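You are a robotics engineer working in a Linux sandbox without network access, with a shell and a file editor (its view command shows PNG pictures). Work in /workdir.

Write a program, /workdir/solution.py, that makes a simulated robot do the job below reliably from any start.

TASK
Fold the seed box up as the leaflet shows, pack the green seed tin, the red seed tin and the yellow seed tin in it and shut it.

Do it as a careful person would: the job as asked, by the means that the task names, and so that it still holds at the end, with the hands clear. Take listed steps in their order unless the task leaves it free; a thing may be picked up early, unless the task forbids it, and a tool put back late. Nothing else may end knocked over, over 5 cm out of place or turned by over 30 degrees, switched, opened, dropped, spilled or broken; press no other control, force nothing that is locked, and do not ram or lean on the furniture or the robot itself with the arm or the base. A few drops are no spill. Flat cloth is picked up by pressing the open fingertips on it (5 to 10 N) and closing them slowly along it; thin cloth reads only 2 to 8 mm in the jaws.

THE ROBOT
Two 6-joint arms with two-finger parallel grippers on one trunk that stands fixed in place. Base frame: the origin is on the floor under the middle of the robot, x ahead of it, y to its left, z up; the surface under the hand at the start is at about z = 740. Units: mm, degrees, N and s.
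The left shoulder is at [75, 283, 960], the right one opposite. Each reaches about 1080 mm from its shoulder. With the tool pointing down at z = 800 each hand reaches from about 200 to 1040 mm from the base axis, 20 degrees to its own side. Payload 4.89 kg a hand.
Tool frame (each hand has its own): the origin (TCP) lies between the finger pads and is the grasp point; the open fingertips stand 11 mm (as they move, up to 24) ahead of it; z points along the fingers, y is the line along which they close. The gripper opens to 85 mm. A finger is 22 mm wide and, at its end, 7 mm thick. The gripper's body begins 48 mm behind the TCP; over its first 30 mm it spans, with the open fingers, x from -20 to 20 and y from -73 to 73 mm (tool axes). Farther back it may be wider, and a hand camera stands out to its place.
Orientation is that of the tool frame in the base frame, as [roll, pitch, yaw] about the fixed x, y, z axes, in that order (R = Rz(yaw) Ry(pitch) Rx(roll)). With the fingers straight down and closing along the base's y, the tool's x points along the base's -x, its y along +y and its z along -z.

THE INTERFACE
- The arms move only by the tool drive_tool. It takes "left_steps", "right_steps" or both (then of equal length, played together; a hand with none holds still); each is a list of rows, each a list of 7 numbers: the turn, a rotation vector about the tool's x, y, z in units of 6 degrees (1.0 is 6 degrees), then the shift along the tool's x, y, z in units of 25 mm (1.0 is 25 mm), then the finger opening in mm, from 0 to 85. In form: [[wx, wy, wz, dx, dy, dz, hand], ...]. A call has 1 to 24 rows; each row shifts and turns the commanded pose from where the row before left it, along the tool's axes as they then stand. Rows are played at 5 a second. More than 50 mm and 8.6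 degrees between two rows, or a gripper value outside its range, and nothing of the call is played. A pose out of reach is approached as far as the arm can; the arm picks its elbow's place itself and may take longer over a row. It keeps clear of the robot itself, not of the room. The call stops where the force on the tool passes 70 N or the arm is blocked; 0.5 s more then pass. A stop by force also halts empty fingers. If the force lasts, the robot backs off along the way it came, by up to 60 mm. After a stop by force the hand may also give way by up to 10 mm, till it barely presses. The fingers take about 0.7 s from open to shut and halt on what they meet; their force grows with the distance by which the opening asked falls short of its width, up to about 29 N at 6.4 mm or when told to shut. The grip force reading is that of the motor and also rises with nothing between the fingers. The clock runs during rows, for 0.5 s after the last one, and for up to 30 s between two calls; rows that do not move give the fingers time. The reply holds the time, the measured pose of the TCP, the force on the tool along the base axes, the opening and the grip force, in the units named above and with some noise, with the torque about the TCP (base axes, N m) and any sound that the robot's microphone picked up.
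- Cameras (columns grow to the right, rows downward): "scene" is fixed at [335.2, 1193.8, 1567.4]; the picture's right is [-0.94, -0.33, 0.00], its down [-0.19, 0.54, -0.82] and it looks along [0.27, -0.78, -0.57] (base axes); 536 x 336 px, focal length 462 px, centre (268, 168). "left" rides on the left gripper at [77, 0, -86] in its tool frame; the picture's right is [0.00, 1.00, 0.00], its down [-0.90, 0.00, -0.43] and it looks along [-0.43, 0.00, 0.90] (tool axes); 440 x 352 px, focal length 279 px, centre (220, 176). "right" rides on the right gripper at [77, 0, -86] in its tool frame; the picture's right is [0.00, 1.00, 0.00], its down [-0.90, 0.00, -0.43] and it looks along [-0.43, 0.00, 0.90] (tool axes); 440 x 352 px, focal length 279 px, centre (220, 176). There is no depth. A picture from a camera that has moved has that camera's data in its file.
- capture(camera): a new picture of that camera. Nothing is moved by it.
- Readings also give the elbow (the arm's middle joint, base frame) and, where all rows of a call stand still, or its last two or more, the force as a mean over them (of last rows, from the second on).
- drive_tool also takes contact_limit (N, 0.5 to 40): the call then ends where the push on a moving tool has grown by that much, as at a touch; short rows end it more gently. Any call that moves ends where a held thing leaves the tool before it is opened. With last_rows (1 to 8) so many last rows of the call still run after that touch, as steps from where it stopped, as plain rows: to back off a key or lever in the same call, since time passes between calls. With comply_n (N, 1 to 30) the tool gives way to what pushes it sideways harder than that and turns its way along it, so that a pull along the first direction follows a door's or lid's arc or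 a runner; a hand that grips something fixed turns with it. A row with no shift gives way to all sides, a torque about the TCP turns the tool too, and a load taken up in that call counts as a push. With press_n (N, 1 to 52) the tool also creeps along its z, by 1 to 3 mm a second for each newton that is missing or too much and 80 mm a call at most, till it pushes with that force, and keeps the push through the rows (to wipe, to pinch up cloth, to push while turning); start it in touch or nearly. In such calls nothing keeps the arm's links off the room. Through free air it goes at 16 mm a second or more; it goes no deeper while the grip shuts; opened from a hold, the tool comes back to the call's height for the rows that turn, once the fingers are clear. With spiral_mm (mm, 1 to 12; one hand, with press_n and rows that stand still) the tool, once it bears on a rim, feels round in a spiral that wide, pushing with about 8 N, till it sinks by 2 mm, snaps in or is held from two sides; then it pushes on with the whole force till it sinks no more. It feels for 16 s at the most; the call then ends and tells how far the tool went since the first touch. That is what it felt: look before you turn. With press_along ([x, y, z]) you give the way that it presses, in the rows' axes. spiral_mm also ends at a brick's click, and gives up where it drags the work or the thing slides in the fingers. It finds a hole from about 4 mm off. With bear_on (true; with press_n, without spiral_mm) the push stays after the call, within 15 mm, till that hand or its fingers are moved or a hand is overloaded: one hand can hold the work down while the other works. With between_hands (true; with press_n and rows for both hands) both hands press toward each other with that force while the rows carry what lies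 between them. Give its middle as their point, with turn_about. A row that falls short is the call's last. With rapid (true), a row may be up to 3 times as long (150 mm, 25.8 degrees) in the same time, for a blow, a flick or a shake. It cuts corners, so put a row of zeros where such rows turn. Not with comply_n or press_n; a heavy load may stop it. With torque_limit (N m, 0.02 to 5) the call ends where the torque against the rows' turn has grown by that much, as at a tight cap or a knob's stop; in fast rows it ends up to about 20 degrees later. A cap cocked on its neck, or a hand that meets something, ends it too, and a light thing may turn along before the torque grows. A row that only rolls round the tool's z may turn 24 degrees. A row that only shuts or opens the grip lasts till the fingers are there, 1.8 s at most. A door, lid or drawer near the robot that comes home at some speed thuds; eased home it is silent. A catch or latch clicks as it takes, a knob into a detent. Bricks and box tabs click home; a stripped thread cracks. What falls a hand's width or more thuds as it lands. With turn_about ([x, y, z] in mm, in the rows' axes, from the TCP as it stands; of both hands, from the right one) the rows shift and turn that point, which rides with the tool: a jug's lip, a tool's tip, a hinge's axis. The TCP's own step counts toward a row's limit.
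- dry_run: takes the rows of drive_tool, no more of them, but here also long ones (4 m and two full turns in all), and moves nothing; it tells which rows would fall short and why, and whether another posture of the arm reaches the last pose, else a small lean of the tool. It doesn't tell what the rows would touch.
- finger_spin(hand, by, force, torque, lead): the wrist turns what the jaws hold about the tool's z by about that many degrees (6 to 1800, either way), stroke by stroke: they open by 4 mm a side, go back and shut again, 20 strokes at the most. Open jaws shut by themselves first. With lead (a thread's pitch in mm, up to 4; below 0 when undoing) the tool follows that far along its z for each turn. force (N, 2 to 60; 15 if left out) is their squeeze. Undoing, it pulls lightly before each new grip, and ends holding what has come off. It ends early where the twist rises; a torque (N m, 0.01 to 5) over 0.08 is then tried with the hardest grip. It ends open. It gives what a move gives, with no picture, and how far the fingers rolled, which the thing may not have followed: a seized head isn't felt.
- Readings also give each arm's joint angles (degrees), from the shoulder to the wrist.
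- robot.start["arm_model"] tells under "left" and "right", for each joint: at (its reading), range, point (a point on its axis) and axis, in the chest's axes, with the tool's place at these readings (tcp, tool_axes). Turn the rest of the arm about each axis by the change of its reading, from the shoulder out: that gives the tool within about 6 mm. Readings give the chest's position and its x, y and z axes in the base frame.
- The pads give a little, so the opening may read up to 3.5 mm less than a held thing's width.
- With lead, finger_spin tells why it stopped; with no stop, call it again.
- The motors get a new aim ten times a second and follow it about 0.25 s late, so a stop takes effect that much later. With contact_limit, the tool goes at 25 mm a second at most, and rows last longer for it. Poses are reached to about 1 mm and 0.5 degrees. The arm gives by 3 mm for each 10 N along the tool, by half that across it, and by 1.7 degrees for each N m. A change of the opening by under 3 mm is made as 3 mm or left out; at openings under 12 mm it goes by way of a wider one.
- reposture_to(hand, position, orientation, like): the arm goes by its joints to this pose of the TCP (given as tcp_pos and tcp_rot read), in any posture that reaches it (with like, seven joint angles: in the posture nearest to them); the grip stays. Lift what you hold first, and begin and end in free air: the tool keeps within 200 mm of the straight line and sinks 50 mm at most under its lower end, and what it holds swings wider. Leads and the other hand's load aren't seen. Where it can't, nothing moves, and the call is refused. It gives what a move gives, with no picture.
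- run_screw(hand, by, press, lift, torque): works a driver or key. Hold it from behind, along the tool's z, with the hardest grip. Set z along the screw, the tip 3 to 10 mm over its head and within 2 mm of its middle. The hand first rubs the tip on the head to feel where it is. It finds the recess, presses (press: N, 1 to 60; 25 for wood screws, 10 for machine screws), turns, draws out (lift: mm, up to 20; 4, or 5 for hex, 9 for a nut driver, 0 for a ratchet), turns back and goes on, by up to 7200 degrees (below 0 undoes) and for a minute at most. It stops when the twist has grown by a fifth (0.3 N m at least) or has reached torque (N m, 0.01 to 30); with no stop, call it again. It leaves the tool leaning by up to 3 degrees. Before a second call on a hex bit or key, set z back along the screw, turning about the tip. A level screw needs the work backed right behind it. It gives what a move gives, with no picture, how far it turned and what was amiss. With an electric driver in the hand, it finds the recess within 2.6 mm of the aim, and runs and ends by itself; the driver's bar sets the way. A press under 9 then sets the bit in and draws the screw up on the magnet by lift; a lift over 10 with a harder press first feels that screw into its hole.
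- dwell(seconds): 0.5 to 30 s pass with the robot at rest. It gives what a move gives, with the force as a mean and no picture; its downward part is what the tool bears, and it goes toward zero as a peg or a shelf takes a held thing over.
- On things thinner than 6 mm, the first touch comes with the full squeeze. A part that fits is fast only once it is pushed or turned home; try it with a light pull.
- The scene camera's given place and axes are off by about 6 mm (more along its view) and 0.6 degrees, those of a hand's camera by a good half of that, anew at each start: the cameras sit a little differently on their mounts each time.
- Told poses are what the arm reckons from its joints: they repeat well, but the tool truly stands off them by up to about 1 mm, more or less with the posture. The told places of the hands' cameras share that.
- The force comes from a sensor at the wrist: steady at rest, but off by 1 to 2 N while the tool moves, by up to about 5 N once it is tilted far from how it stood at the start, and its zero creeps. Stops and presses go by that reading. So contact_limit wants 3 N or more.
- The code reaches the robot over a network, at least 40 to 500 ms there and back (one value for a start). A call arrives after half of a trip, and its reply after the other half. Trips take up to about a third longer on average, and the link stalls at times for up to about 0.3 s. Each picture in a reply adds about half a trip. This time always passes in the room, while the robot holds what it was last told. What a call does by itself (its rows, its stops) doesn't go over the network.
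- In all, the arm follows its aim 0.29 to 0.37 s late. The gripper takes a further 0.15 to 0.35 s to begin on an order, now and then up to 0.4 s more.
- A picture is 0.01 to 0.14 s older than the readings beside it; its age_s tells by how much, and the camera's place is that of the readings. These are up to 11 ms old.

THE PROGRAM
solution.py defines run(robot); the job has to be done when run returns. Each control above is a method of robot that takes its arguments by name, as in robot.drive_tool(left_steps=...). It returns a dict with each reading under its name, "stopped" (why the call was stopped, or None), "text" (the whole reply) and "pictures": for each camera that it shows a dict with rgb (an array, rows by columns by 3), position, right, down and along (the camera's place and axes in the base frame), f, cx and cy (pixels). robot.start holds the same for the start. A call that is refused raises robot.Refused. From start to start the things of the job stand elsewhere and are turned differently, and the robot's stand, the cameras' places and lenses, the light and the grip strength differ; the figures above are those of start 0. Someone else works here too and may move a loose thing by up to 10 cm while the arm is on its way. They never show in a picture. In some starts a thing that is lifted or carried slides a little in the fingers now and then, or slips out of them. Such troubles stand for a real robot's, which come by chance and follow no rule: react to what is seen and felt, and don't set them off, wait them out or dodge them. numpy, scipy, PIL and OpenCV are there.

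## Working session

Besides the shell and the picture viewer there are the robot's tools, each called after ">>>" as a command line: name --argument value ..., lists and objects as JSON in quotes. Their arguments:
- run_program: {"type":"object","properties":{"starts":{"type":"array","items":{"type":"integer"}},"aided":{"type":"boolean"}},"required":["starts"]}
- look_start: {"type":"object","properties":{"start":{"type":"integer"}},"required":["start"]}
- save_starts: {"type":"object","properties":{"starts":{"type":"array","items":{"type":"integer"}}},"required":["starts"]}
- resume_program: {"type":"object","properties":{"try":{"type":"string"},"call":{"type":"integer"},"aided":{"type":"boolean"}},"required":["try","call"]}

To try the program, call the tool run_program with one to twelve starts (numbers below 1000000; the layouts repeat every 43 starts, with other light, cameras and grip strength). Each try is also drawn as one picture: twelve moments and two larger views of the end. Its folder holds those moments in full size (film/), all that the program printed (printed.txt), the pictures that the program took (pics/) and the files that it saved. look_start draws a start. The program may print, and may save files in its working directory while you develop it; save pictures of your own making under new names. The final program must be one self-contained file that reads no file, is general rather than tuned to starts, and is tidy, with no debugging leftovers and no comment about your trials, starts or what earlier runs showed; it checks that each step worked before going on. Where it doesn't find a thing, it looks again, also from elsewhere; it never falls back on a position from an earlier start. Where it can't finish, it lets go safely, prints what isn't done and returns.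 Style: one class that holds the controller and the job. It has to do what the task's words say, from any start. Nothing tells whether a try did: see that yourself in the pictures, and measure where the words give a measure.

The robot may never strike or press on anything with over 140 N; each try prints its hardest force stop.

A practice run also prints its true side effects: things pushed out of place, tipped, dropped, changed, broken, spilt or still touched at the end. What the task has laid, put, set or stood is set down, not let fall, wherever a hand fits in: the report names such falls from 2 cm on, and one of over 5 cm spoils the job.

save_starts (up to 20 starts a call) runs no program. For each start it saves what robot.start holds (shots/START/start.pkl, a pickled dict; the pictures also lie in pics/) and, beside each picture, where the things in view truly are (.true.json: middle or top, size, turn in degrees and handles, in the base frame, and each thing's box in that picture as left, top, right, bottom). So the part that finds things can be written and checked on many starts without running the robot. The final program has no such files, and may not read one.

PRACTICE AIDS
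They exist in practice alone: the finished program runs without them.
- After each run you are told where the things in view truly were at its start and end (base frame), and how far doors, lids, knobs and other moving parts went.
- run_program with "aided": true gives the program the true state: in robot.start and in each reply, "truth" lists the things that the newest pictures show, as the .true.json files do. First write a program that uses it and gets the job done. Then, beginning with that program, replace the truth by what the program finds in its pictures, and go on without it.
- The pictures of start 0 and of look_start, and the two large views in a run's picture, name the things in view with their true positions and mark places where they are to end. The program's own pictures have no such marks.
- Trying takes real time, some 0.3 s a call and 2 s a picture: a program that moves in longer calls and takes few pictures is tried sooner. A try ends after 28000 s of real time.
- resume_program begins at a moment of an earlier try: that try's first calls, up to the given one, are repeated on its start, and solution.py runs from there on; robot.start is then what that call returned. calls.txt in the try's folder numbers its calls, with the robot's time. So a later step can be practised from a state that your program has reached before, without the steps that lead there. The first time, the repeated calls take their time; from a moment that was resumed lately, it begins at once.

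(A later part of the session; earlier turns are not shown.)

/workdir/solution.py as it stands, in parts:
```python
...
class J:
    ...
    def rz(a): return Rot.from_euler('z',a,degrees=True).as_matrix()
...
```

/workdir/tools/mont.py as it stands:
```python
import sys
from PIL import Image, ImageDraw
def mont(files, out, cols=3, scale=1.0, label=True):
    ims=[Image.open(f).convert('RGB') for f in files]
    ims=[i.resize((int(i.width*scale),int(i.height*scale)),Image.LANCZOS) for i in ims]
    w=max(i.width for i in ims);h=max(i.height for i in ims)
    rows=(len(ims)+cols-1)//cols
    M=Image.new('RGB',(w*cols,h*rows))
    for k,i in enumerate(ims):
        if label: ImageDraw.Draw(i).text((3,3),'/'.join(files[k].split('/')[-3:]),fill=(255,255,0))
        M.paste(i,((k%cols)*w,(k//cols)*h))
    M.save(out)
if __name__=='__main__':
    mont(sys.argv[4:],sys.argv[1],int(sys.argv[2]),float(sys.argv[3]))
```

View /workdir/tmp/m.png

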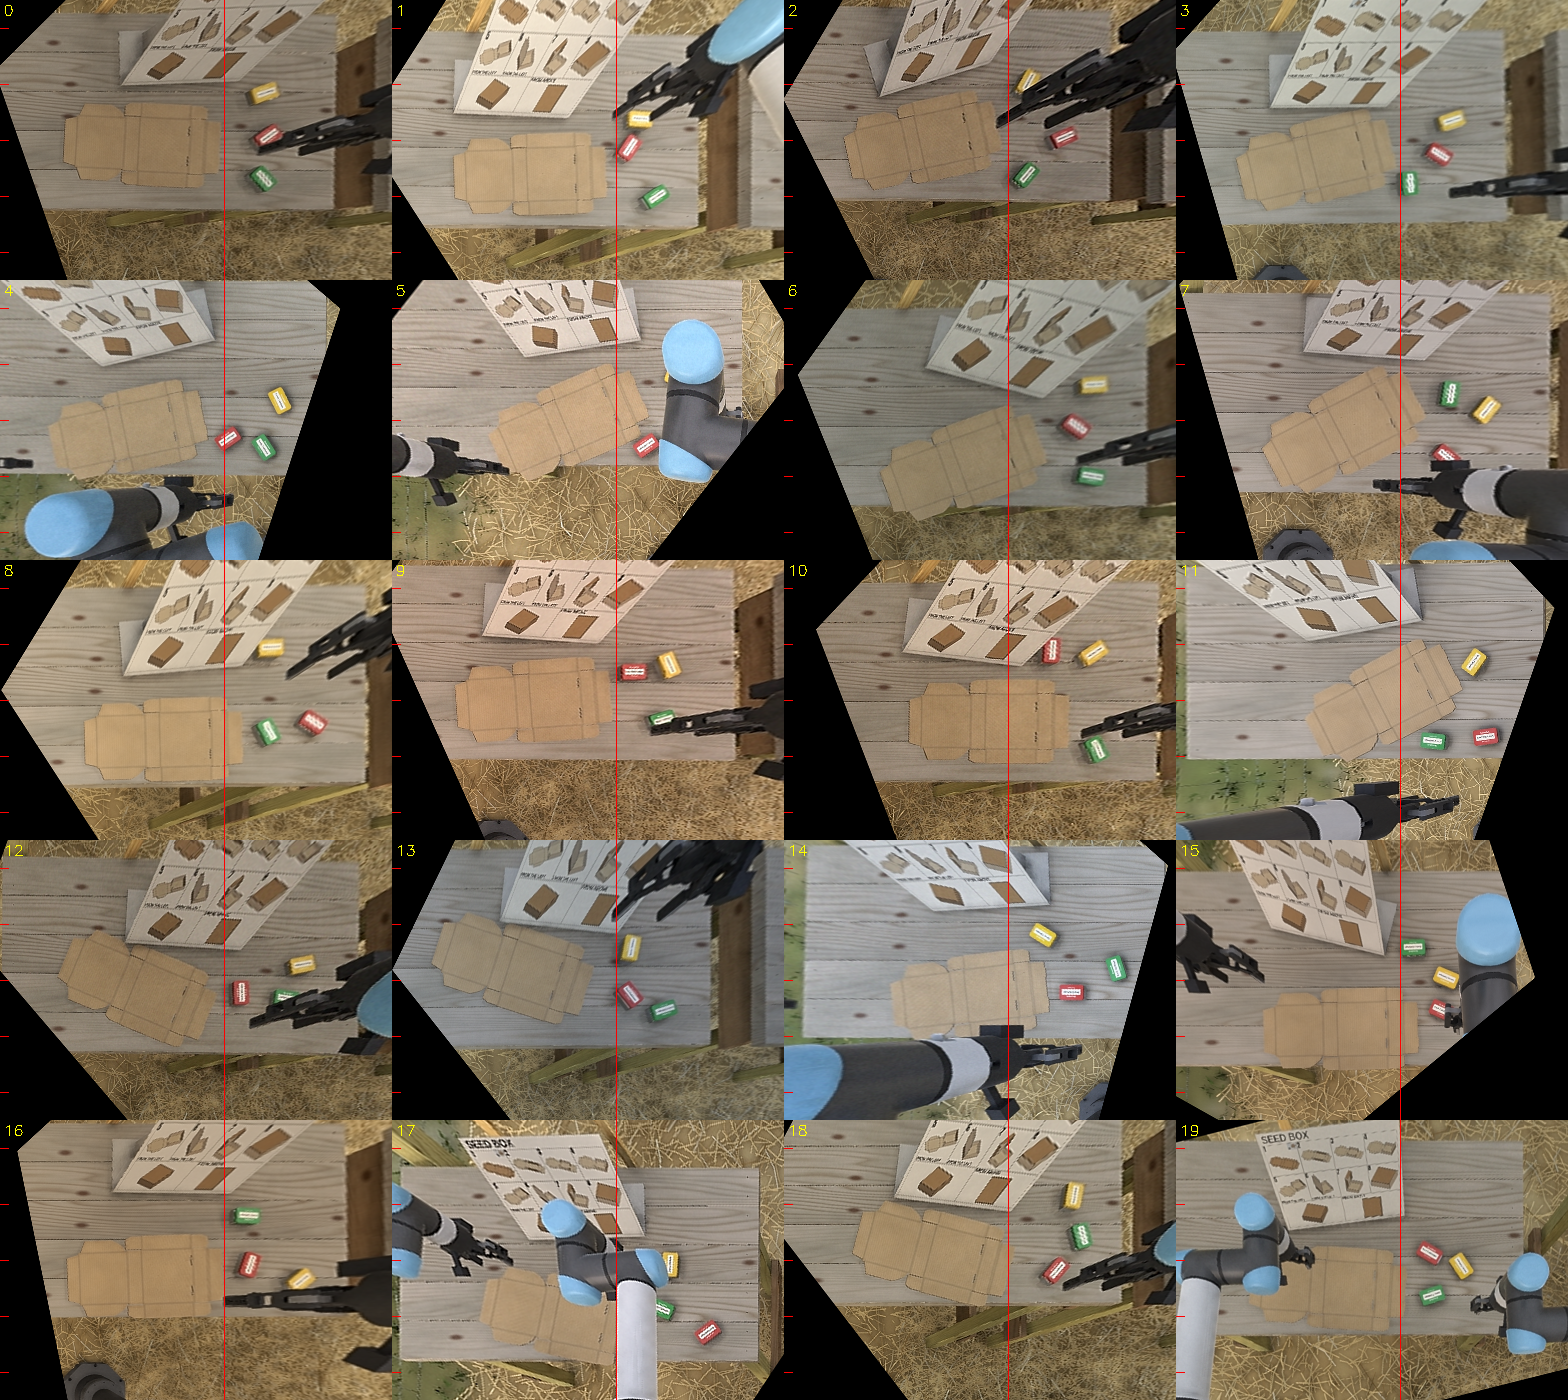

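```bash
cd /workdir; mkdir -p exp; cat > tools/dev.py <<'E'
import numpy as np, time
from scipy.spatial.transform import Rotation as Rot
np.set_printoptions(precision=1,suppress=True,linewidth=200)
A=lambda *a: np.array(a,float)
def unit(v): v=np.array(v,float); return v/np.linalg.norm(v)
def rpy(r): return Rot.from_euler('xyz',r,degrees=True).as_matrix()
def about(ax,deg): return Rot.from_rotvec(unit(ax)*np.radians(deg)).as_matrix()
rx=lambda a:about([1,0,0],a); ry=lambda a:about([0,1,0],a); rz=lambda a:about([0,0,1],a)
D=np.diag([-1.,1,-1])
def tipz(w): return 11.4+np.sqrt(57.5**2-(37-(85.4-w)/2)**2)-44
HANDS=('left','right')
class Dev:
    def __init__(s,robot):
        s.r=robot; s.now=robot.start
        s.aim={h:s.pose(h) for h in HANDS}
        s.g={h:(85 if s.now[h+'_grip_width']>83 else 0 if s.now[h+'_grip_width']<4 else s.now[h+'_grip_width']) for h in HANDS}
        s.o=A(0,0,740); s.B=np.eye(3); s.truth={}; s.t0=time.time()
        s.take(s.now)
    def take(s,r):
        if 'left_tcp_pos' in r: s.now=r
        if r.get('truth'):
            t=r['truth']; t=t['things'] if isinstance(t,dict) else t
            s.truth={x['name'].replace('seed box ',''):x for x in t}
            s.tins=[x for x in t if x['name']=='seed tin']
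        return r
    def frame(s,x,y,yaw,z=740): s.o=A(x,y,z); s.B=rz(yaw)
    def pose(s,h): return np.array(s.now[h+'_tcp_pos'],float),rpy(s.now[h+'_tcp_rot'])
    def tip(s,h):
        p,R=s.pose(h); return s.B.T@(p+R[:,2]*tipz(s.now[h+'_grip_width'])-s.o)
    def force(s,h): return s.B.T@np.array(s.now[h+'_contact_force'])
    def W(s,p,R,g=0):
        R=s.B@R; return s.o+s.B@np.array(p,float)-R[:,2]*tipz(g),R,g
    def rows(s,h,pts,n_each):
        p0,R0=s.aim[h]; rows=[]
        for (p,R,g),n in zip(pts,n_each):
            rv=Rot.from_matrix(R0.T@R).as_rotvec(); Rc=R0
            for k in range(n):
                rows.append([*(np.degrees(rv)/n/6),*(Rc.T@(p-p0)/n/25),float(g)])
                Rc=Rc@Rot.from_rotvec(rv/n).as_matrix()
            p0,R0=p,R
        return [[float(x) for x in r] for r in rows]
    def path(s,step=40,turn=8,tag='',quiet=False,**kw):
        P={h:kw.pop(h) for h in HANDS if h in kw}
        P={h:(v if isinstance(v,list) else [v]) for h,v in P.items()}
        m=len(next(iter(P.values()))); ns=[1]*m
        for h,pts in P.items():
            p0,R0=s.aim[h]
            for k,(p,R,g) in enumerate(pts):
                ns[k]=max(ns[k],int(np.ceil(max(np.linalg.norm(p-p0)/step,np.degrees(Rot.from_matrix(R0.T@R).magnitude())/turn)-1e-6)))
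                p0,R0=p,R
        rows={h:s.rows(h,pts,ns) for h,pts in P.items()}
        for k in range(0,sum(ns),24):
            r=s.take(s.r.drive_tool(**{h+'_steps':v[k:k+24] for h,v in rows.items()},**kw))
            if r['stopped']: break
        for h,pts in P.items():
            s.g[h]=pts[-1][2]
            if r['stopped'] or 'press_n' in kw or 'comply_n' in kw: s.aim[h]=s.pose(h)
            else: s.aim[h]=pts[-1][:2]
        if not quiet: s.log(tag,list(P))
        extra=[l for l in r['text'].split('\n') if not l.startswith(('clock','left_','right_','chest','left joints','right joints'))]
        if extra: print('   >>',extra)
        return r
    def log(s,tag,hands=HANDS):
        out=f"{s.now['clock']:6.1f} {tag}"
        for h in HANDS:
            if h in hands:
                e=s.B.T@(s.pose(h)[0]-s.aim[h][0])
                out+=f" |{h[0]} tip{s.tip(h)} err{e} F{s.force(h)} w{s.now[h+'_grip_width']}"
            else: out+=f" |{h[0]} F{s.force(h)}"
        print(out)
    def angles(s):
        b=s.truth.get('seed box')
        ab=lambda n:''.join(w[0] for w in n.split()).upper()
        print('      ',(b['centre'],b['yaw'],b['tilt']) if b else '',' '.join(f"{ab(n)}={x['now']:.0f}" for n,x in sorted(s.truth.items()) if 'now' in x))
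    def cap(s,c):
        r=s.take(s.r.capture(camera=c)); s.angles(); return r['pictures'][c]
    def dwell(s,t): s.take(s.r.dwell(seconds=t))
E
cat > exp/e1.py <<'E'
import sys; sys.path.insert(0,'/workdir/tools')
from dev import *
def run(robot):
    d=Dev(robot); W=d.W
    d.frame(707,12,0)
    # look at the right gripper with the left camera
    d.path(right=W([-80,-60,150],D,85),left=W([-80,250,200],rx(-50)@rz(-90)@D,85))
    d.cap('left')
    d.path(right=W([-80,-60,150],D,0)); d.dwell(1); d.cap('left')
    d.path(right=W([-80,-60,150],rz(90)@D,0)); d.cap('left')
    d.path(right=W([-80,-60,150],rz(90)@D,85)); d.dwell(1); d.cap('left')
    d.cap('scene')
    RL=rx(-25)@D
    d.path(right=W([-165,-20,30],D,0),left=W([20,50,40],RL,0)); d.dwell(1)
    d.path(left=W([20,50,-5],RL,0),contact_limit=5,step=5,tag='touch')
    d.dwell(1); d.log('dwell')
    p,R=d.aim['left']
    d.path(left=(p-A(0,0,3),R,0),tag='3 down')
    d.path(left=(p-A(0,0,3),R,0),tag='stay')
    d.path(left=(p-A(0,0,3),R,0),tag='stay')
    d.path(left=(p-A(0,0,5),R,0),tag='2 down')
    d.path(right=W([-165,-20,-5],D,0),contact_limit=4,step=5,tag='touch')
    d.dwell(1); d.log('dwell')
    d.cap('scene'); d.cap('right')
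    print(time.time()-d.t0)
E
cp exp/e1.py solution.py
```

```text
(no output)
```

>>> run_program --starts '[10]' --aided true

```text
start 10: the program ran to its end; ended at 31 s after 23 calls; force stops 0; side effects: seedbox is still touched; picture: runs/004_start10/film.png
truly, at the start (base frame, mm): seed box middle [707.0, 12.0, 741.0], turned 0.0 degrees; seed tin middle [604.0, -266.0, 749.0], turned 28.0 degrees; seed box inside top [707.0, 13.0, 743.0], turned 0.0 degrees; seed tin middle [945.0, -106.0, 749.0], turned -3.0 degrees; seed tin middle [936.0, -251.0, 749.0], turned 124.0 degrees; seed box left back ear middle [586.0, 129.0, 741.0], turned to 0.0 degrees (shut 90.0, open 0.0); seed box left lid wing middle [596.0, 245.0, 741.0], turned to 0.0 degrees (shut 90.0, open 0.0); seed box inner wall middle [706.0, -163.0, 741.0], turned to -0.0 degrees (shut 90.0, open 0.0); seed box wall top middle [707.0, -134.0, 741.0], turned to -0.0 degrees (shut 90.0, open 0.0); seed box left front ear middle [585.0, -105.0, 741.0], turned to -0.0 degrees (shut 90.0, open 0.0); seed box front wall middle [707.0, -106.0, 741.0], turned to -0.0 degrees (shut 90.0, open 0.0); seed box left side middle [585.0, 12.0, 741.0], turned to 0.0 degrees (shut 90.0, open 0.0); seed box back wall middle [708.0, 129.0, 741.0], turned to -0.0 degrees (shut 90.0, open 0.0); seed box lid middle [708.0, 241.0, 741.0], turned to 0.0 degrees (shut 90.0, open 0.0); seed box lid flap middle [709.0, 349.0, 741.0], turned to 0.0 degrees (shut 90.0, open 0.0); seed box right front ear middle [829.0, -106.0, 741.0], turned to -0.0 degrees (shut 90.0, open 0.0)
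truly, at the end (base frame, mm): seed box middle [707.0, 12.0, 741.0], turned 0.0 degrees; seed tin middle [604.0, -266.0, 749.0], turned 28.0 degrees; seed box inside top [707.0, 13.0, 743.0], turned 0.0 degrees; seed tin middle [945.0, -106.0, 749.0], turned -3.0 degrees; seed tin middle [936.0, -251.0, 749.0], turned 124.0 degrees; seed box left side middle [585.0, 12.0, 742.0], turned to 0.0 degrees (shut 90.0, open 0.0); seed box back wall middle [708.0, 129.0, 742.0], turned to 0.0 degrees (shut 90.0, open 0.0); seed box left front ear middle [585.0, -105.0, 742.0], turned to -0.0 degrees (shut 90.0, open 0.0); seed box right back ear middle [830.0, 128.0, 742.0], turned to 0.0 degrees (shut 90.0, open 0.0); seed box right side middle [830.0, 11.0, 742.0], turned to 0.0 degrees (shut 90.0, open 0.0); seed box left back ear middle [586.0, 129.0, 742.0], turned to 0.0 degrees (shut 90.0, open 0.0); seed box lid middle [709.0, 241.0, 742.0], turned to -0.0 degrees (shut 90.0, open 0.0); seed box front wall middle [707.0, -106.0, 741.0], turned to -0.0 degrees (shut 90.0, open 0.0); seed box right lid wing middle [820.0, 244.0, 742.0], turned to 0.0 degrees (shut 90.0, open 0.0); seed box right front ear middle [829.0, -106.0, 742.0], turned to -0.0 degrees (shut 90.0, open 0.0); seed box wall top middle [707.0, -134.0, 742.0], turned to -0.0 degrees (shut 90.0, open 0.0)
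truly, parts that move: seed box left back ear turns from 90 (shut) to 0 (open) degrees: 0 at the start, 0 to 0 on the way, 0 at the end; seed box left lid wing turns from 90 (shut) to 0 (open) degrees: 0 at the start, 0 to 0 on the way, 0 at the end; seed box inner wall turns from 90 (shut) to 0 (open) degrees: -0 at the start, -0 to -0 on the way, -0 at the end; seed box wall top turns from 90 (shut) to 0 (open) degrees: -0 at the start, -0 to -0 on the way, -0 at the end; seed box left front ear turns from 90 (shut) to 0 (open) degrees: -0 at the start, -0 to -0 on the way, -0 at the end; seed box front wall turns from 90 (shut) to 0 (open) degrees: -0 at the start, -0 to -0 on the way, -0 at the end; seed box left side turns from 90 (shut) to 0 (open) degrees: 0 at the start, 0 to 0 on the way, 0 at the end; seed box back wall turns from 90 (shut) to 0 (open) degrees: -0 at the start, -0 to -0 on the way, 0 at the end
-79.8 250.2 200.1] err[0.1 0.2 0.1] F[1.4 1.5 1.3] w85.1 |r tip[-80.2 -59.1 150.3] err[-0.2  0.9  0.2] F[ 0.3 -0.1  0. ] w85.1
       ([707.0, 12.0, 741.0], 0.0, 0) BW=-0 FW=-0 IW=-0 LBE=0 LFE=-0 LLW=0 LS=0 L=0 LF=0 RFE=-0 WT=-0
   5.1  |l F[2.  0.8 0.7] |r tip[-80.3 -59.3 150.3] err[-0.3  0.7  0.3] F[-0.6  0.2 -0.3] w0.0
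       ([707.0, 12.0, 741.0], 0.0, 0) BW=-0 FW=-0 IW=-0 LBE=0 LFE=-0 LLW=0 LS=0 L=0 LF=0 RFE=-0 WT=-0
  10.1  |l F[1.9 0.9 0.7] |r tip[-80.6 -59.1 150.3] err[-0.5  0.9  0.3] F[ 0.7  0.6 -0.9] w0.0
       ([707.0, 12.0, 741.0], 0.0, 0) BW=-0 FW=-0 IW=-0 LBE=0 LFE=-0 LLW=0 LS=0 L=0 LF=0 RFE=-0 WT=-0
  12.0  |l F[2.  0.8 0.8] |r tip[-80.3 -59.8 150. ] err[-0.2  0.2 -0.1] F[ 0.5 -0.8  0.3] w85.1
       ([707.0, 12.0, 741.0], 0.0, 0) BW=-0 FW=-0 IW=-0 LBE=0 LFE=-0 LLW=0 LS=0 L=0 LF=0 RFE=-0 WT=-0
       ([707.0, 12.0, 741.0], 0.0, 0) BW=-0 FW=-0 IW=-0 LBE=0 LFE=-0 LLW=0 LS=0 L=0 LF=0 RFE=-0 WT=-0
  17.2  |l tip[20.3 49.9 40.1] err[ 0.2 -0.1  0.1] F[0.5 0.6 0.1] w0.0 |r tip[-165.6  -19.9   30.4] err[-0.5  0.1  0.4] F[ 0.4  0.5 -0.1] w0.0
  21.5 touch |l tip[20.4 49.9  3.3] err[0. 0. 0.] F[0.8 0.7 1. ] w0.0 |r F[ 0.6  0.1 -0.3]
   >> ["stopped in row 9 (left hand): the force on the tool changed by as much as was asked; the commanded pose now lies on the row's line, as far along as the tool got"]
  23.1 dwell |l tip[20.4 49.9  3.4] err[0.  0.  0.1] F[0.8 0.6 0.9] w0.0 |r tip[-165.7  -19.7   30.7] err[-0.6  0.3  0.7] F[ 0.8  0.3 -0.2] w0.0
  24.1 3 down |l tip[20.4 49.9  2.8] err[0.  0.  2.5] F[-0.6  0.8  5.4] w0.0 |r F[ 0.4 -0.2 -0.2]
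  25.0 stay |l tip[20.4 49.9  2.8] err[0.  0.  2.5] F[-0.6  0.9  5.5] w0.0 |r F[ 0.5  0.  -0.3]
  26.0 stay |l tip[20.4 49.9  2.8] err[0.  0.  2.5] F[-0.6  0.9  5.5] w0.0 |r F[ 0.5 -0.1 -0.2]
  27.0 2 down |l tip[20.3 49.9  2.5] err[-0.1  0.1  4.2] F[-1.7  1.4  8.2] w0.0 |r F[0.6 0.  0. ]
  29.3 touch |l F[0.8 0.  2.7] |r tip[-165.9  -19.5   -0.9] err[0. 0. 0.] F[ 0.  -1.1  1. ] w0.0
   >> ["stopped in row 7 (right hand): the force on the tool changed by as much as was asked; the commanded pose now lies on the row's line, as far along as the tool got"]
  31.0 dwell |l tip[20.2 49.9  2.9] err[-0.2  0.   4.6] F[1.  0.  2.6] w0.0 |r tip[-166.   -19.5   -0.8] err[-0.1  0.   0.1] F[ 0.1 -0.9  0.6] w0.0
       ([707.0, 12.0, 741.0], 0.0, 0) BW=0 FW=-0 LBE=0 LFE=-0 LS=0 L=-0 RBE=0 RFE=-0 RLW=0 RS=0 WT=-0
       ([707.0, 12.0, 741.0], 0.0, 0) BW=0 FW=-0 LBE=0 LFE=-0 LS=0 L=-0 RBE=0 RFE=-0 RLW=0 RS=0 WT=-0
47.19536304473877
```

```bash
cd /workdir; python3 tools/mont.py tmp/m.png 3 1.3 $(ls runs/004_start10/pics/*.png | grep -v 000_)
```

```text
(no output)
```

View /workdir/tmp/m.png

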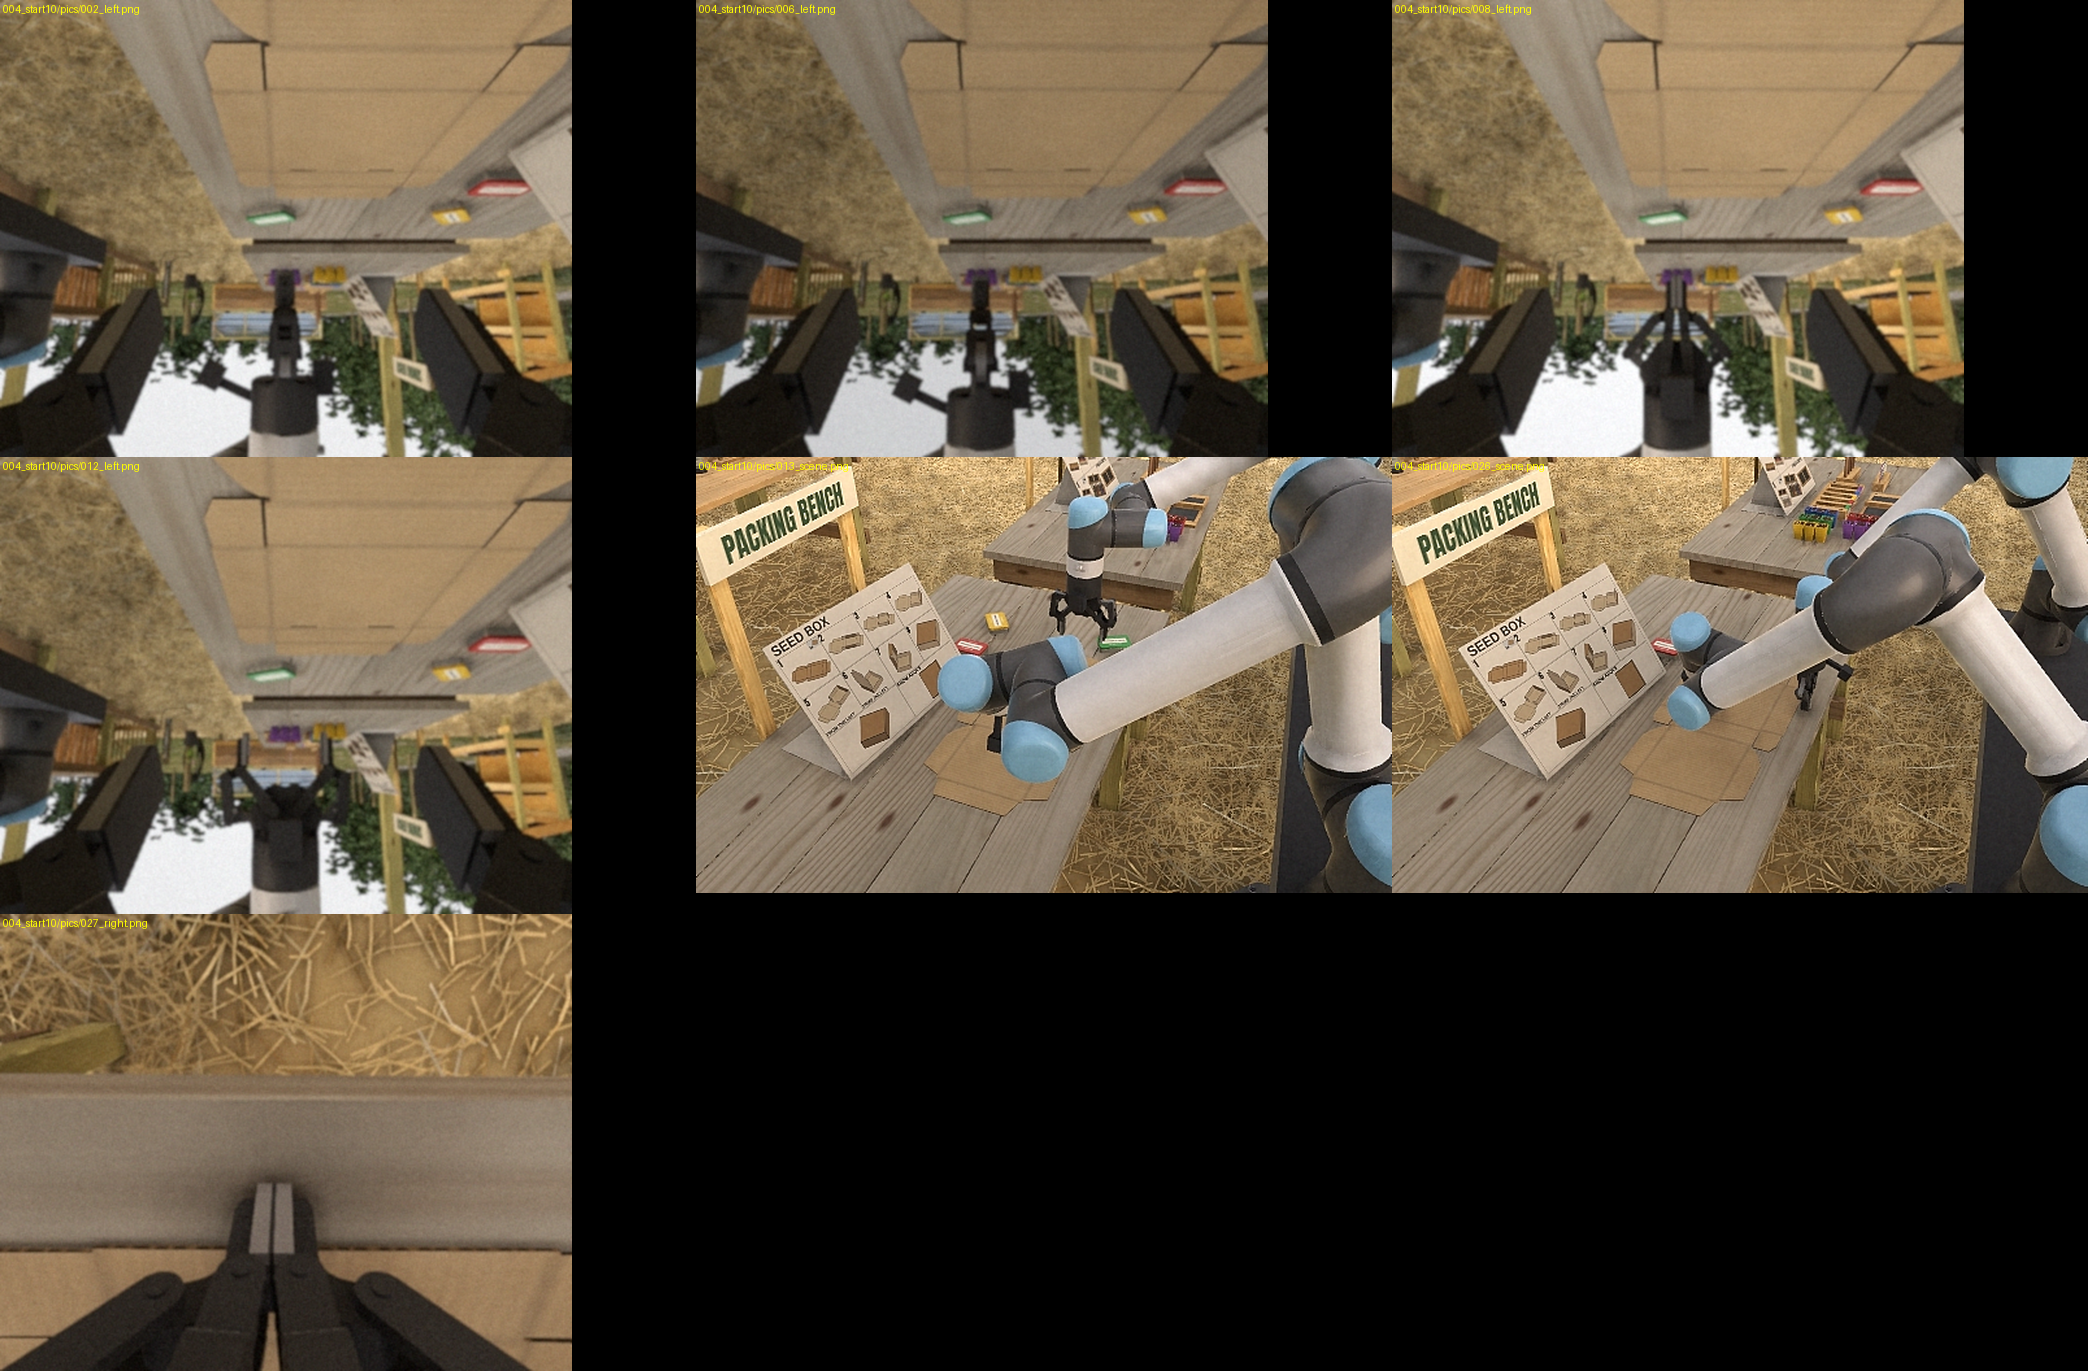

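```bash
cd /workdir; cat > exp/e2.py <<'E'
import sys; sys.path.insert(0,'/workdir/tools')
from dev import *
def run(robot):
    d=Dev(robot); W=d.W
    d.frame(707,12,-0.3)
    RL=rx(-25)@D
    d.path(left=(*d.aim['left'],0),right=(*d.aim['right'],0))
    d.path(left=W([20,50,5],RL,0),press_n=20,bear_on=True,tag='hold')
    d.log('now')
    d.path(right=W([-165,-20,0],D,0),tag='ready')
    d.path(right=W([-150,-20,0],D,0),contact_limit=6,step=2,tag='edge')
    d.cap('right')
    u0=d.tip('right')[0]+1.0
    for z in (3,6,10,15,20):
        d.path(right=W([u0+51-np.sqrt(51**2-z*z),-20,z],D,0),step=2,tag=f'lift {z}'); d.angles()
    for u in (-145,-135,-125,-115,-109):
        d.path(right=W([u,-20,22],D,0),step=4,tag=f'push {u}'); d.angles()
    d.cap('right')
    d.path(right=W([-165,-20,22],D,0),step=10,tag='back'); d.angles()
    d.dwell(5); d.angles()
    d.cap('right')
    print(time.time()-d.t0)
E
cp exp/e2.py solution.py
```

```text
(no output)
```

>>> resume_program --try "runs/004_start10" --call 21 --aided true

```text
start 10: the program ran to its end; ended at 57 s after 19 calls; force stops 0; side effects: seedbox is still touched; picture: runs/005_start10/film.png
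truly, at the start (base frame, mm): seed box middle [707.0, 12.0, 741.0], turned 0.0 degrees; seed tin middle [604.0, -266.0, 749.0], turned 28.0 degrees; seed box inside top [707.0, 13.0, 743.0], turned 0.0 degrees; seed tin middle [945.0, -106.0, 749.0], turned -3.0 degrees; seed tin middle [936.0, -251.0, 749.0], turned 124.0 degrees; seed box left back ear middle [586.0, 129.0, 741.0], turned to 0.0 degrees (shut 90.0, open 0.0); seed box left lid wing middle [596.0, 245.0, 741.0], turned to 0.0 degrees (shut 90.0, open 0.0); seed box inner wall middle [706.0, -163.0, 741.0], turned to -0.0 degrees (shut 90.0, open 0.0); seed box wall top middle [707.0, -134.0, 741.0], turned to -0.0 degrees (shut 90.0, open 0.0); seed box left front ear middle [585.0, -105.0, 741.0], turned to -0.0 degrees (shut 90.0, open 0.0); seed box front wall middle [707.0, -106.0, 741.0], turned to -0.0 degrees (shut 90.0, open 0.0); seed box left side middle [585.0, 12.0, 741.0], turned to 0.0 degrees (shut 90.0, open 0.0); seed box back wall middle [708.0, 129.0, 741.0], turned to -0.0 degrees (shut 90.0, open 0.0); seed box lid middle [708.0, 241.0, 741.0], turned to 0.0 degrees (shut 90.0, open 0.0); seed box lid flap middle [709.0, 349.0, 741.0], turned to 0.0 degrees (shut 90.0, open 0.0); seed box right front ear middle [829.0, -106.0, 741.0], turned to -0.0 degrees (shut 90.0, open 0.0)
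truly, at the end (base frame, mm): seed box middle [709.0, 8.0, 741.0], turned 0.0 degrees; seed box inside top [709.0, 10.0, 743.0], turned 0.0 degrees; seed tin middle [945.0, -106.0, 749.0], turned -3.0 degrees; seed tin middle [936.0, -251.0, 749.0], turned 124.0 degrees; seed box back wall middle [710.0, 126.0, 741.0], turned to 0.1 degrees (shut 90.0, open 0.0); seed box left side middle [587.0, 9.0, 742.0], turned to 1.1 degrees (shut 90.0, open 0.0); seed box right back ear middle [832.0, 125.0, 742.0], turned to 0.1 degrees (shut 90.0, open 0.0); seed box left front ear middle [587.0, -109.0, 742.0], turned to -0.0 degrees (shut 90.0, open 0.0); seed box right side middle [832.0, 8.0, 742.0], turned to 0.1 degrees (shut 90.0, open 0.0); seed box left back ear middle [588.0, 126.0, 742.0], turned to 0.0 degrees (shut 90.0, open 0.0); seed box lid middle [710.0, 238.0, 742.0], turned to -0.1 degrees (shut 90.0, open 0.0); seed box front wall middle [709.0, -109.0, 741.0], turned to -0.0 degrees (shut 90.0, open 0.0); seed box right lid wing middle [822.0, 241.0, 742.0], turned to 0.0 degrees (shut 90.0, open 0.0); seed box right front ear middle [831.0, -110.0, 742.0], turned to -0.0 degrees (shut 90.0, open 0.0); seed box wall top middle [709.0, -138.0, 742.0], turned to -0.0 degrees (shut 90.0, open 0.0); seed box left lid wing middle [598.0, 241.0, 742.0], turned to -0.0 degrees (shut 90.0, open 0.0)
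truly, parts that move: seed box left back ear turns from 90 (shut) to 0 (open) degrees: 0 at the start, 0 to 0 on the way, 0 at the end; seed box left lid wing turns from 90 (shut) to 0 (open) degrees: 0 at the start, 0 to 0 on the way, -0 at the end; seed box inner wall turns from 90 (shut) to 0 (open) degrees: -0 at the start, -0 to -0 on the way, -0 at the end; seed box wall top turns from 90 (shut) to 0 (open) degrees: -0 at the start, -0 to -0 on the way, -0 at the end; seed box left front ear turns from 90 (shut) to 0 (open) degrees: -0 at the start, -0 to -0 on the way, -0 at the end; seed box front wall turns from 90 (shut) to 0 (open) degrees: -0 at the start, -0 to -0 on the way, -0 at the end; seed box left side turns from 90 (shut) to 0 (open) degrees: 0 at the start, 0 to 1.3 on the way, 1.1 at the end; seed box back wall turns from 90 (shut) to 0 (open) degrees: -0 at the start, -0 to 0.1 on the way, 0.1 at the end
9.0, 741.0], 0.0, 0) BW=0 FW=-0 LBE=0 LFE=-0 LS=1 L=-0 RBE=0 RFE=-0 RLW=0 RS=0 WT=-0
  38.8 lift 6 |l F[ 0.6  4.8 20.2] |r tip[-155.1  -19.4    6. ] err[ 0.   0.6 -0. ] F[ 0.3 -0.3  0. ] w0.0
       ([709.0, 9.0, 741.0], 0.0, 0) BW=0 FW=-0 LBE=0 LFE=-0 LS=1 L=-0 RBE=0 RFE=-0 RLW=0 RS=0 WT=-0
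  40.1 lift 10 |l F[ 0.6  4.8 20. ] |r tip[-154.4  -19.5    9.6] err[ 0.1  0.5 -0.4] F[-0.   0.2  0.5] w0.0
       ([709.0, 9.0, 741.0], 0.0, 0) BW=0 FW=-0 LBE=0 LFE=-0 LS=1 L=-0 RBE=0 RFE=-0 RLW=0 RS=0 WT=-0
  41.5 lift 15 |l F[ 0.4  4.6 20.5] |r tip[-153.   -19.9   14.9] err[ 0.2  0.1 -0.1] F[ 0.4 -0.2 -0.7] w0.0
       ([709.0, 9.0, 741.0], 0.0, 0) BW=0 FW=-0 LBE=0 LFE=-0 LS=1 L=-0 RBE=0 RFE=-0 RLW=0 RS=0 WT=-0
  42.9 lift 20 |l F[ 1.   4.8 20. ] |r tip[-151.7  -19.8   20.4] err[-0.3  0.2  0.4] F[ 0.7 -0.2 -0.3] w0.0
       ([709.0, 9.0, 741.0], 0.0, 0) BW=0 FW=-0 LBE=0 LFE=-0 LS=1 L=-0 RBE=0 RFE=-0 RLW=0 RS=0 WT=-0
  44.0 push -145 |l F[ 0.6  4.7 20.1] |r tip[-145.6  -19.9   22.3] err[-0.7  0.   0.3] F[ 0.3 -0.2  0.1] w0.0
       ([709.0, 9.0, 741.0], 0.0, 0) BW=0 FW=-0 LBE=0 LFE=-0 LS=1 L=-0 RBE=0 RFE=-0 RLW=0 RS=0 WT=-0
  45.4 push -135 |l F[ 0.7  4.6 20.5] |r tip[-135.8  -19.8   22.1] err[-0.9  0.2  0.1] F[-1.3 -0.1 -0.2] w0.0
       ([709.0, 8.0, 741.0], 0.0, 0) BW=0 FW=-0 LBE=0 LFE=-0 LS=1 L=-0 RBE=0 RFE=-0 RLW=0 RS=0 WT=-0
  46.8 push -125 |l F[ 0.6  4.4 20.6] |r tip[-125.3  -20.    21.9] err[-0.4 -0.1 -0.1] F[-0.7 -0.8  0.5] w0.0
       ([709.0, 8.0, 741.0], 0.0, 0) BW=0 FW=-0 LBE=0 LFE=-0 LS=1 L=-0 RBE=0 RFE=-0 RLW=0 RS=0 WT=-0
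  48.1 push -115 |l F[ 0.6  4.5 20.4] |r tip[-115.5  -19.9   22.3] err[-0.6  0.1  0.3] F[-1.   0.3 -0.2] w0.0
       ([709.0, 8.0, 741.0], 0.0, 0) BW=0 FW=-0 IW=-0 LBE=0 LFE=-0 LS=1 L=-0 RBE=0 RLW=0 RS=0 WT=-0
  49.3 push -109 |l F[ 0.5  4.4 20.3] |r tip[-109.9  -19.4   21.7] err[-1.   0.5 -0.3] F[ 0.1 -0.5 -0.1] w0.0
       ([709.0, 8.0, 741.0], 0.0, 0) BW=0 FW=-0 IW=-0 LBE=0 LFE=-0 LS=1 L=-0 RBE=0 RLW=0 RS=0 WT=-0
       ([709.0, 8.0, 741.0], 0.0, 0) BW=0 FW=-0 IW=-0 LBE=0 LFE=-0 LS=1 L=-0 RBE=0 RLW=0 RS=0 WT=-0
  51.5 back |l F[ 1.1  4.4 19.5] |r tip[-165.4  -20.3   22.1] err[-0.6 -0.4  0.1] F[ 0.6 -0.4 -1. ] w0.0
       ([709.0, 8.0, 741.0], 0.0, 0) BW=0 FW=-0 LBE=0 LFE=-0 LS=1 L=-0 RBE=0 RFE=-0 RLW=0 RS=0 WT=-0
       ([709.0, 8.0, 741.0], 0.0, 0) BW=0 FW=-0 LBE=0 LFE=-0 LS=1 L=-0 RBE=0 RFE=-0 RLW=0 RS=0 WT=-0
       ([709.0, 8.0, 741.0], 0.0, 0) BW=0 FW=-0 LBE=0 LFE=-0 LS=1 L=-0 RBE=0 RFE=-0 RLW=0 RS=0 WT=-0
47.268428325653076
```

```bash
cd /workdir; head -8 runs/005_start10/printed.txt; python3 tools/mont.py tmp/m.png 2 1.3 $(ls runs/005_start10/pics/*.png | grep -v 000_ | head -2)
```

```text
  31.9  |l tip[20.1 49.9  3. ] err[0. 0. 0.] F[ 1.  -0.1  2.6] w0.0 |r tip[-166.   -20.7   -0.9] err[0. 0. 0.] F[-0.1 -0.9  0.4] w0.0
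  32.9 hold |l tip[20.3 49.5  2.3] err[0. 0. 0.] F[-0.2  3.6  8.4] w0.0 |r F[ 0.  -1.1  0.3]
  32.9 now |l tip[20.3 49.5  2.3] err[0. 0. 0.] F[-0.2  3.6  8.4] w0.0 |r tip[-166.1  -20.7   -0.9] err[-0.1 -0.   0. ] F[ 0.  -1.1  0.3] w0.0
  34.1 ready |l F[-0.7  6.4 15.8] |r tip[-164.8  -19.7   -0.5] err[ 0.3  0.3 -0.5] F[ 0.1 -0.7 -0.7] w0.0
  36.2 edge |l F[-0.   4.7 18.6] |r tip[-156.6  -20.     0.1] err[0. 0. 0.] F[-0.2 -0.9 -0.7] w0.0
   >> ["stopped in row 7 (right hand): the force on the tool changed by as much as was asked; the commanded pose now lies on the row's line, as far along as the tool got"]
       ([709.0, 9.0, 741.0], 0.0, 0) BW=0 FW=-0 LBE=0 LFE=-0 LS=0 L=-0 RBE=0 RFE=-0 RLW=0 RS=0 WT=-0
  37.6 lift 3 |l F[-0.   4.3 18.3] |r tip[-156.   -19.7    2.7] err[-0.6  0.3 -0.3] F[-2.6  0.6 -0.2] w0.0
```

View /workdir/tmp/m.png

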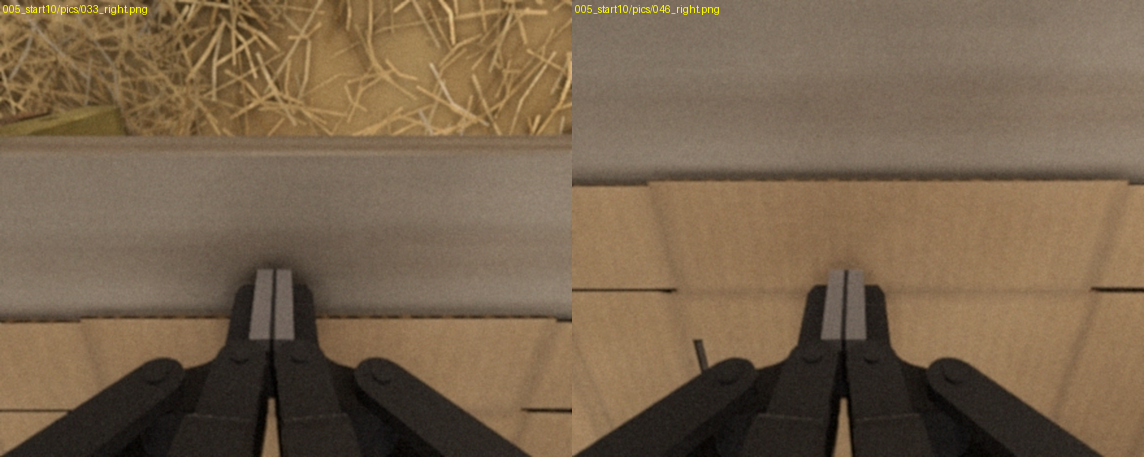

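```bash
cd /workdir; python3 - <<'E'
s=open('tools/dev.py').read()
s=s.replace("""        P={h:kw.pop(h) for h in HANDS if h in kw}
""","""        P={h:kw.pop(h) for h in HANDS if h in kw}
        if 'along' in kw: kw['press_along']=[float(x) for x in s.aim[next(iter(P))][1].T@s.B@unit(kw.pop('along'))]
""")
s=s.replace("""if not quiet: s.log(tag,list(P))""","""if not quiet: s.log(tag,list(P))""")
s=s.replace("""        print(out)
""","""        print(out+' '+s.ang(s.watch))
""")
s=s.replace("""    def angles(s):""","""    watch=()
    def ang(s,names):
        ab=lambda n:''.join(w[0] for w in n.split()).upper()
        b=s.truth.get('seed box')
        return (f"{b['centre']} {b['yaw']} t{b['tilt']} " if b and names else '')+' '.join(f"{ab(n)}={x['now']:.1f}" for n,x in sorted(s.truth.items()) if 'now' in x and ab(n) in names)
    def angles(s):""")
s=s.replace("if extra: print('   >>',extra)","if extra: print('   >>',[e[:90] for e in extra])")
open('tools/dev.py','w').write(s)
E
cat > exp/e2.py <<'E'
import sys; sys.path.insert(0,'/workdir/tools')
from dev import *
def run(robot):
    d=Dev(robot); W=d.W; d.watch=('LS',)
    d.frame(707,12,-0.3)
    RL=rx(-25)@D
    d.path(left=[W([20,50,2.5],RL,0)]*10,press_n=30,along=[0,0,-1],bear_on=True,tag='hold')
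    d.path(right=W([-162,-20,0],D,0),tag='ready')
    d.cap('right')
    d.path(right=[W([-160,-20,0],D,0)]*8,press_n=10,along=[1,0,0],tag='edge')
    u0=d.tip('right')[0]
    for z in (4,10,20):
        u0=d.tip('right')[0]
        d.path(right=W([u0,-20,z],D,0),step=0.7,press_n=10,along=[1,0,0],tag=f'lift {z}')
        if d.truth['left side']['now']>15: break
    d.cap('right')
    print(time.time()-d.t0)
E
cp exp/e2.py solution.py
```

```text
(no output)
```

>>> resume_program --try "runs/004_start10" --call 21 --aided true

```text
start 10: the program ran to its end; ended at 46 s after 8 calls; force stops 0; side effects: seedbox is still touched; picture: runs/006_start10/film.png
truly, at the start (base frame, mm): seed box middle [707.0, 12.0, 741.0], turned 0.0 degrees; seed tin middle [604.0, -266.0, 749.0], turned 28.0 degrees; seed box inside top [707.0, 13.0, 743.0], turned 0.0 degrees; seed tin middle [945.0, -106.0, 749.0], turned -3.0 degrees; seed tin middle [936.0, -251.0, 749.0], turned 124.0 degrees; seed box left back ear middle [586.0, 129.0, 741.0], turned to 0.0 degrees (shut 90.0, open 0.0); seed box left lid wing middle [596.0, 245.0, 741.0], turned to 0.0 degrees (shut 90.0, open 0.0); seed box inner wall middle [706.0, -163.0, 741.0], turned to -0.0 degrees (shut 90.0, open 0.0); seed box wall top middle [707.0, -134.0, 741.0], turned to -0.0 degrees (shut 90.0, open 0.0); seed box left front ear middle [585.0, -105.0, 741.0], turned to -0.0 degrees (shut 90.0, open 0.0); seed box front wall middle [707.0, -106.0, 741.0], turned to -0.0 degrees (shut 90.0, open 0.0); seed box left side middle [585.0, 12.0, 741.0], turned to 0.0 degrees (shut 90.0, open 0.0); seed box back wall middle [708.0, 129.0, 741.0], turned to -0.0 degrees (shut 90.0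, open 0.0); seed box lid middle [708.0, 241.0, 741.0], turned to 0.0 degrees (shut 90.0, open 0.0); seed box lid flap middle [709.0, 349.0, 741.0], turned to 0.0 degrees (shut 90.0, open 0.0); seed box right front ear middle [829.0, -106.0, 741.0], turned to -0.0 degrees (shut 90.0, open 0.0)
truly, at the end (base frame, mm): seed box middle [711.0, 12.0, 741.0], turned 0.0 degrees; seed box inside top [711.0, 14.0, 743.0], turned 0.0 degrees; seed tin middle [945.0, -106.0, 749.0], turned -3.0 degrees; seed tin middle [936.0, -251.0, 749.0], turned 124.0 degrees; seed box left side middle [589.0, 12.0, 741.0], turned to 0.1 degrees (shut 90.0, open 0.0); seed box back wall middle [711.0, 129.0, 741.0], turned to 0.1 degrees (shut 90.0, open 0.0); seed box left front ear middle [589.0, -106.0, 742.0], turned to 0.0 degrees (shut 90.0, open 0.0); seed box right back ear middle [833.0, 129.0, 742.0], turned to 0.1 degrees (shut 90.0, open 0.0); seed box right side middle [833.0, 12.0, 742.0], turned to 0.1 degrees (shut 90.0, open 0.0); seed box left back ear middle [589.0, 129.0, 742.0], turned to 0.1 degrees (shut 90.0, open 0.0); seed box front wall middle [711.0, -105.0, 742.0], turned to 0.0 degrees (shut 90.0, open 0.0); seed box lid middle [711.0, 241.0, 742.0], turned to -0.1 degrees (shut 90.0, open 0.0); seed box wall top middle [711.0, -134.0, 742.0], turned to -0.0 degrees (shut 90.0, open 0.0); seed box right lid wing middle [823.0, 245.0, 742.0], turned to 0.0 degrees (shut 90.0, open 0.0); seed box inner wall middle [711.0, -163.0, 742.0], turned to -0.0 degrees (shut 90.0, open 0.0); seed box right front ear middle [833.0, -105.0, 742.0], turned to -0.0 degrees (shut 90.0, open 0.0)
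truly, parts that move: seed box left back ear turns from 90 (shut) to 0 (open) degrees: 0 at the start, 0 to 0.1 on the way, 0.1 at the end; seed box left lid wing turns from 90 (shut) to 0 (open) degrees: 0 at the start, 0 to 0 on the way, -0 at the end; seed box inner wall turns from 90 (shut) to 0 (open) degrees: -0 at the start, -0 to -0 on the way, -0 at the end; seed box wall top turns from 90 (shut) to 0 (open) degrees: -0 at the start, -0 to -0 on the way, -0 at the end; seed box left front ear turns from 90 (shut) to 0 (open) degrees: -0 at the start, -0 to -0 on the way, 0 at the end; seed box front wall turns from 90 (shut) to 0 (open) degrees: -0 at the start, -0 to -0 on the way, 0 at the end; seed box left side turns from 90 (shut) to 0 (open) degrees: 0 at the start, 0 to 9.7 on the way, 0.1 at the end; seed box back wall turns from 90 (shut) to 0 (open) degrees: -0 at the start, -0 to 0.1 on the way, 0.1 at the end
  33.8 hold |l tip[19.9 50.3  1.8] err[0. 0. 0.] F[-6.9  1.1 29.3] w0.0 |r F[-0.2 -1.   0.6] [707.0, 12.0, 741.0] 0.0 t0 LS=0.1
  34.7 ready |l F[-7.   1.2 29.7] |r tip[-162.7  -20.    -0. ] err[-0.6  0.  -0. ] F[-0.6  0.5  0. ] w0.0 [707.0, 12.0, 741.0] 0.0 t0 LS=0.1
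       ([707.0, 12.0, 741.0], 0.0, 0) BW=0 FW=-0 LBE=0 LFE=-0 LLW=0 LS=0 L=-0 RBE=0 RFE=-0 RLW=0 RS=0 WT=-0
  37.3 edge |l F[-2.8  1.4 29. ] |r tip[-155.9  -20.5    0.3] err[0. 0. 0.] F[-9.5 -2.9  3.3] w0.0 [709.0, 12.0, 741.0] 0.0 t0 LS=0.0
  39.2 lift 4 |l F[-1.4  1.9 28.8] |r tip[-155.3  -20.6    2.5] err[0. 0. 0.] F[-7.8 -3.9 -0.7] w0.0 [710.0, 12.0, 741.0] 0.0 t0 LS=2.5
  42.2 lift 10 |l F[ 1.1  1.5 28.2] |r tip[-153.5  -19.9    9.4] err[0. 0. 0.] F[-10.8  -2.6  -2.8] w0.0 [711.0, 12.0, 741.0] 0.0 t0 LS=9.7
  46.2 lift 20 |l F[ 1.2  1.2 28.7] |r tip[-121.5  -19.8   23.1] err[0. 0. 0.] F[-0.2 -0.4 -1. ] w0.0 [711.0, 12.0, 741.0] 0.0 t0 LS=0.1
       ([711.0, 12.0, 741.0], 0.0, 0) BW=0 FW=0 IW=-0 LBE=0 LFE=0 LS=0 L=-0 RBE=0 RFE=-0 RLW=0 RS=0 WT=-0
28.171396017074585
```

```bash
cd /workdir; cat > exp/e2.py <<'E'
import sys; sys.path.insert(0,'/workdir/tools')
from dev import *
def run(robot):
    d=Dev(robot); W=d.W; d.watch=('LS',)
    d.frame(707,12,-0.3)
    RL=rx(-25)@D
    d.path(left=[W([20,50,2.5],RL,0)]*10,press_n=45,along=[0,0,-1],bear_on=True,tag='hold')
    d.path(right=W([-160,-20,-0.5],D,0),tag='ready')
    d.cap('right')
    d.path(right=[W([-160,-20,-0.5],D,0)]*5,press_n=20,along=[1,0,0],tag='edge')
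    t=d.tip('right'); c=t[0]+51
    for a0,a1 in ((0,6),(6,12),(12,20),(20,30),(30,40)):
        t=d.tip('right'); r=np.radians
        pts=[W(t+51*A(np.cos(r(a0))-np.cos(r(a)),0,np.sin(r(a))-np.sin(r(a0))),D,0) for a in np.linspace(a0,a1,4)[1:]]
        m=r(a1)
        d.path(right=pts,press_n=20,along=[np.cos(m),0,-np.sin(m)],tag=f'lift {a1}')
        if d.truth['left side']['now']<a1/2: return
    d.path(right=W(d.tip('right')+A(-20,0,0),D,0),tag='off')
    d.dwell(3); d.log('wait',())
    d.path(right=W([-165,-20,3],D,0),tag='low')
    d.frame(*d.truth['seed box']['centre'][:2],0)
    for u,z in ((-150,8),(-140,15),(-125,22),(-109,30),(-95,30),(-85,28),(-75,22)):
        d.path(right=[W([u,-20,z],D,0)]*4,step=4,tag=f'push {u}')
        if u>-130:
            d.path(right=W([-160,-20,z],D,0),step=10,tag='  back')
    d.dwell(10); d.log('wait',())
    d.cap('right')
    print(time.time()-d.t0)
E
cp exp/e2.py solution.py
```

```text
(no output)
```

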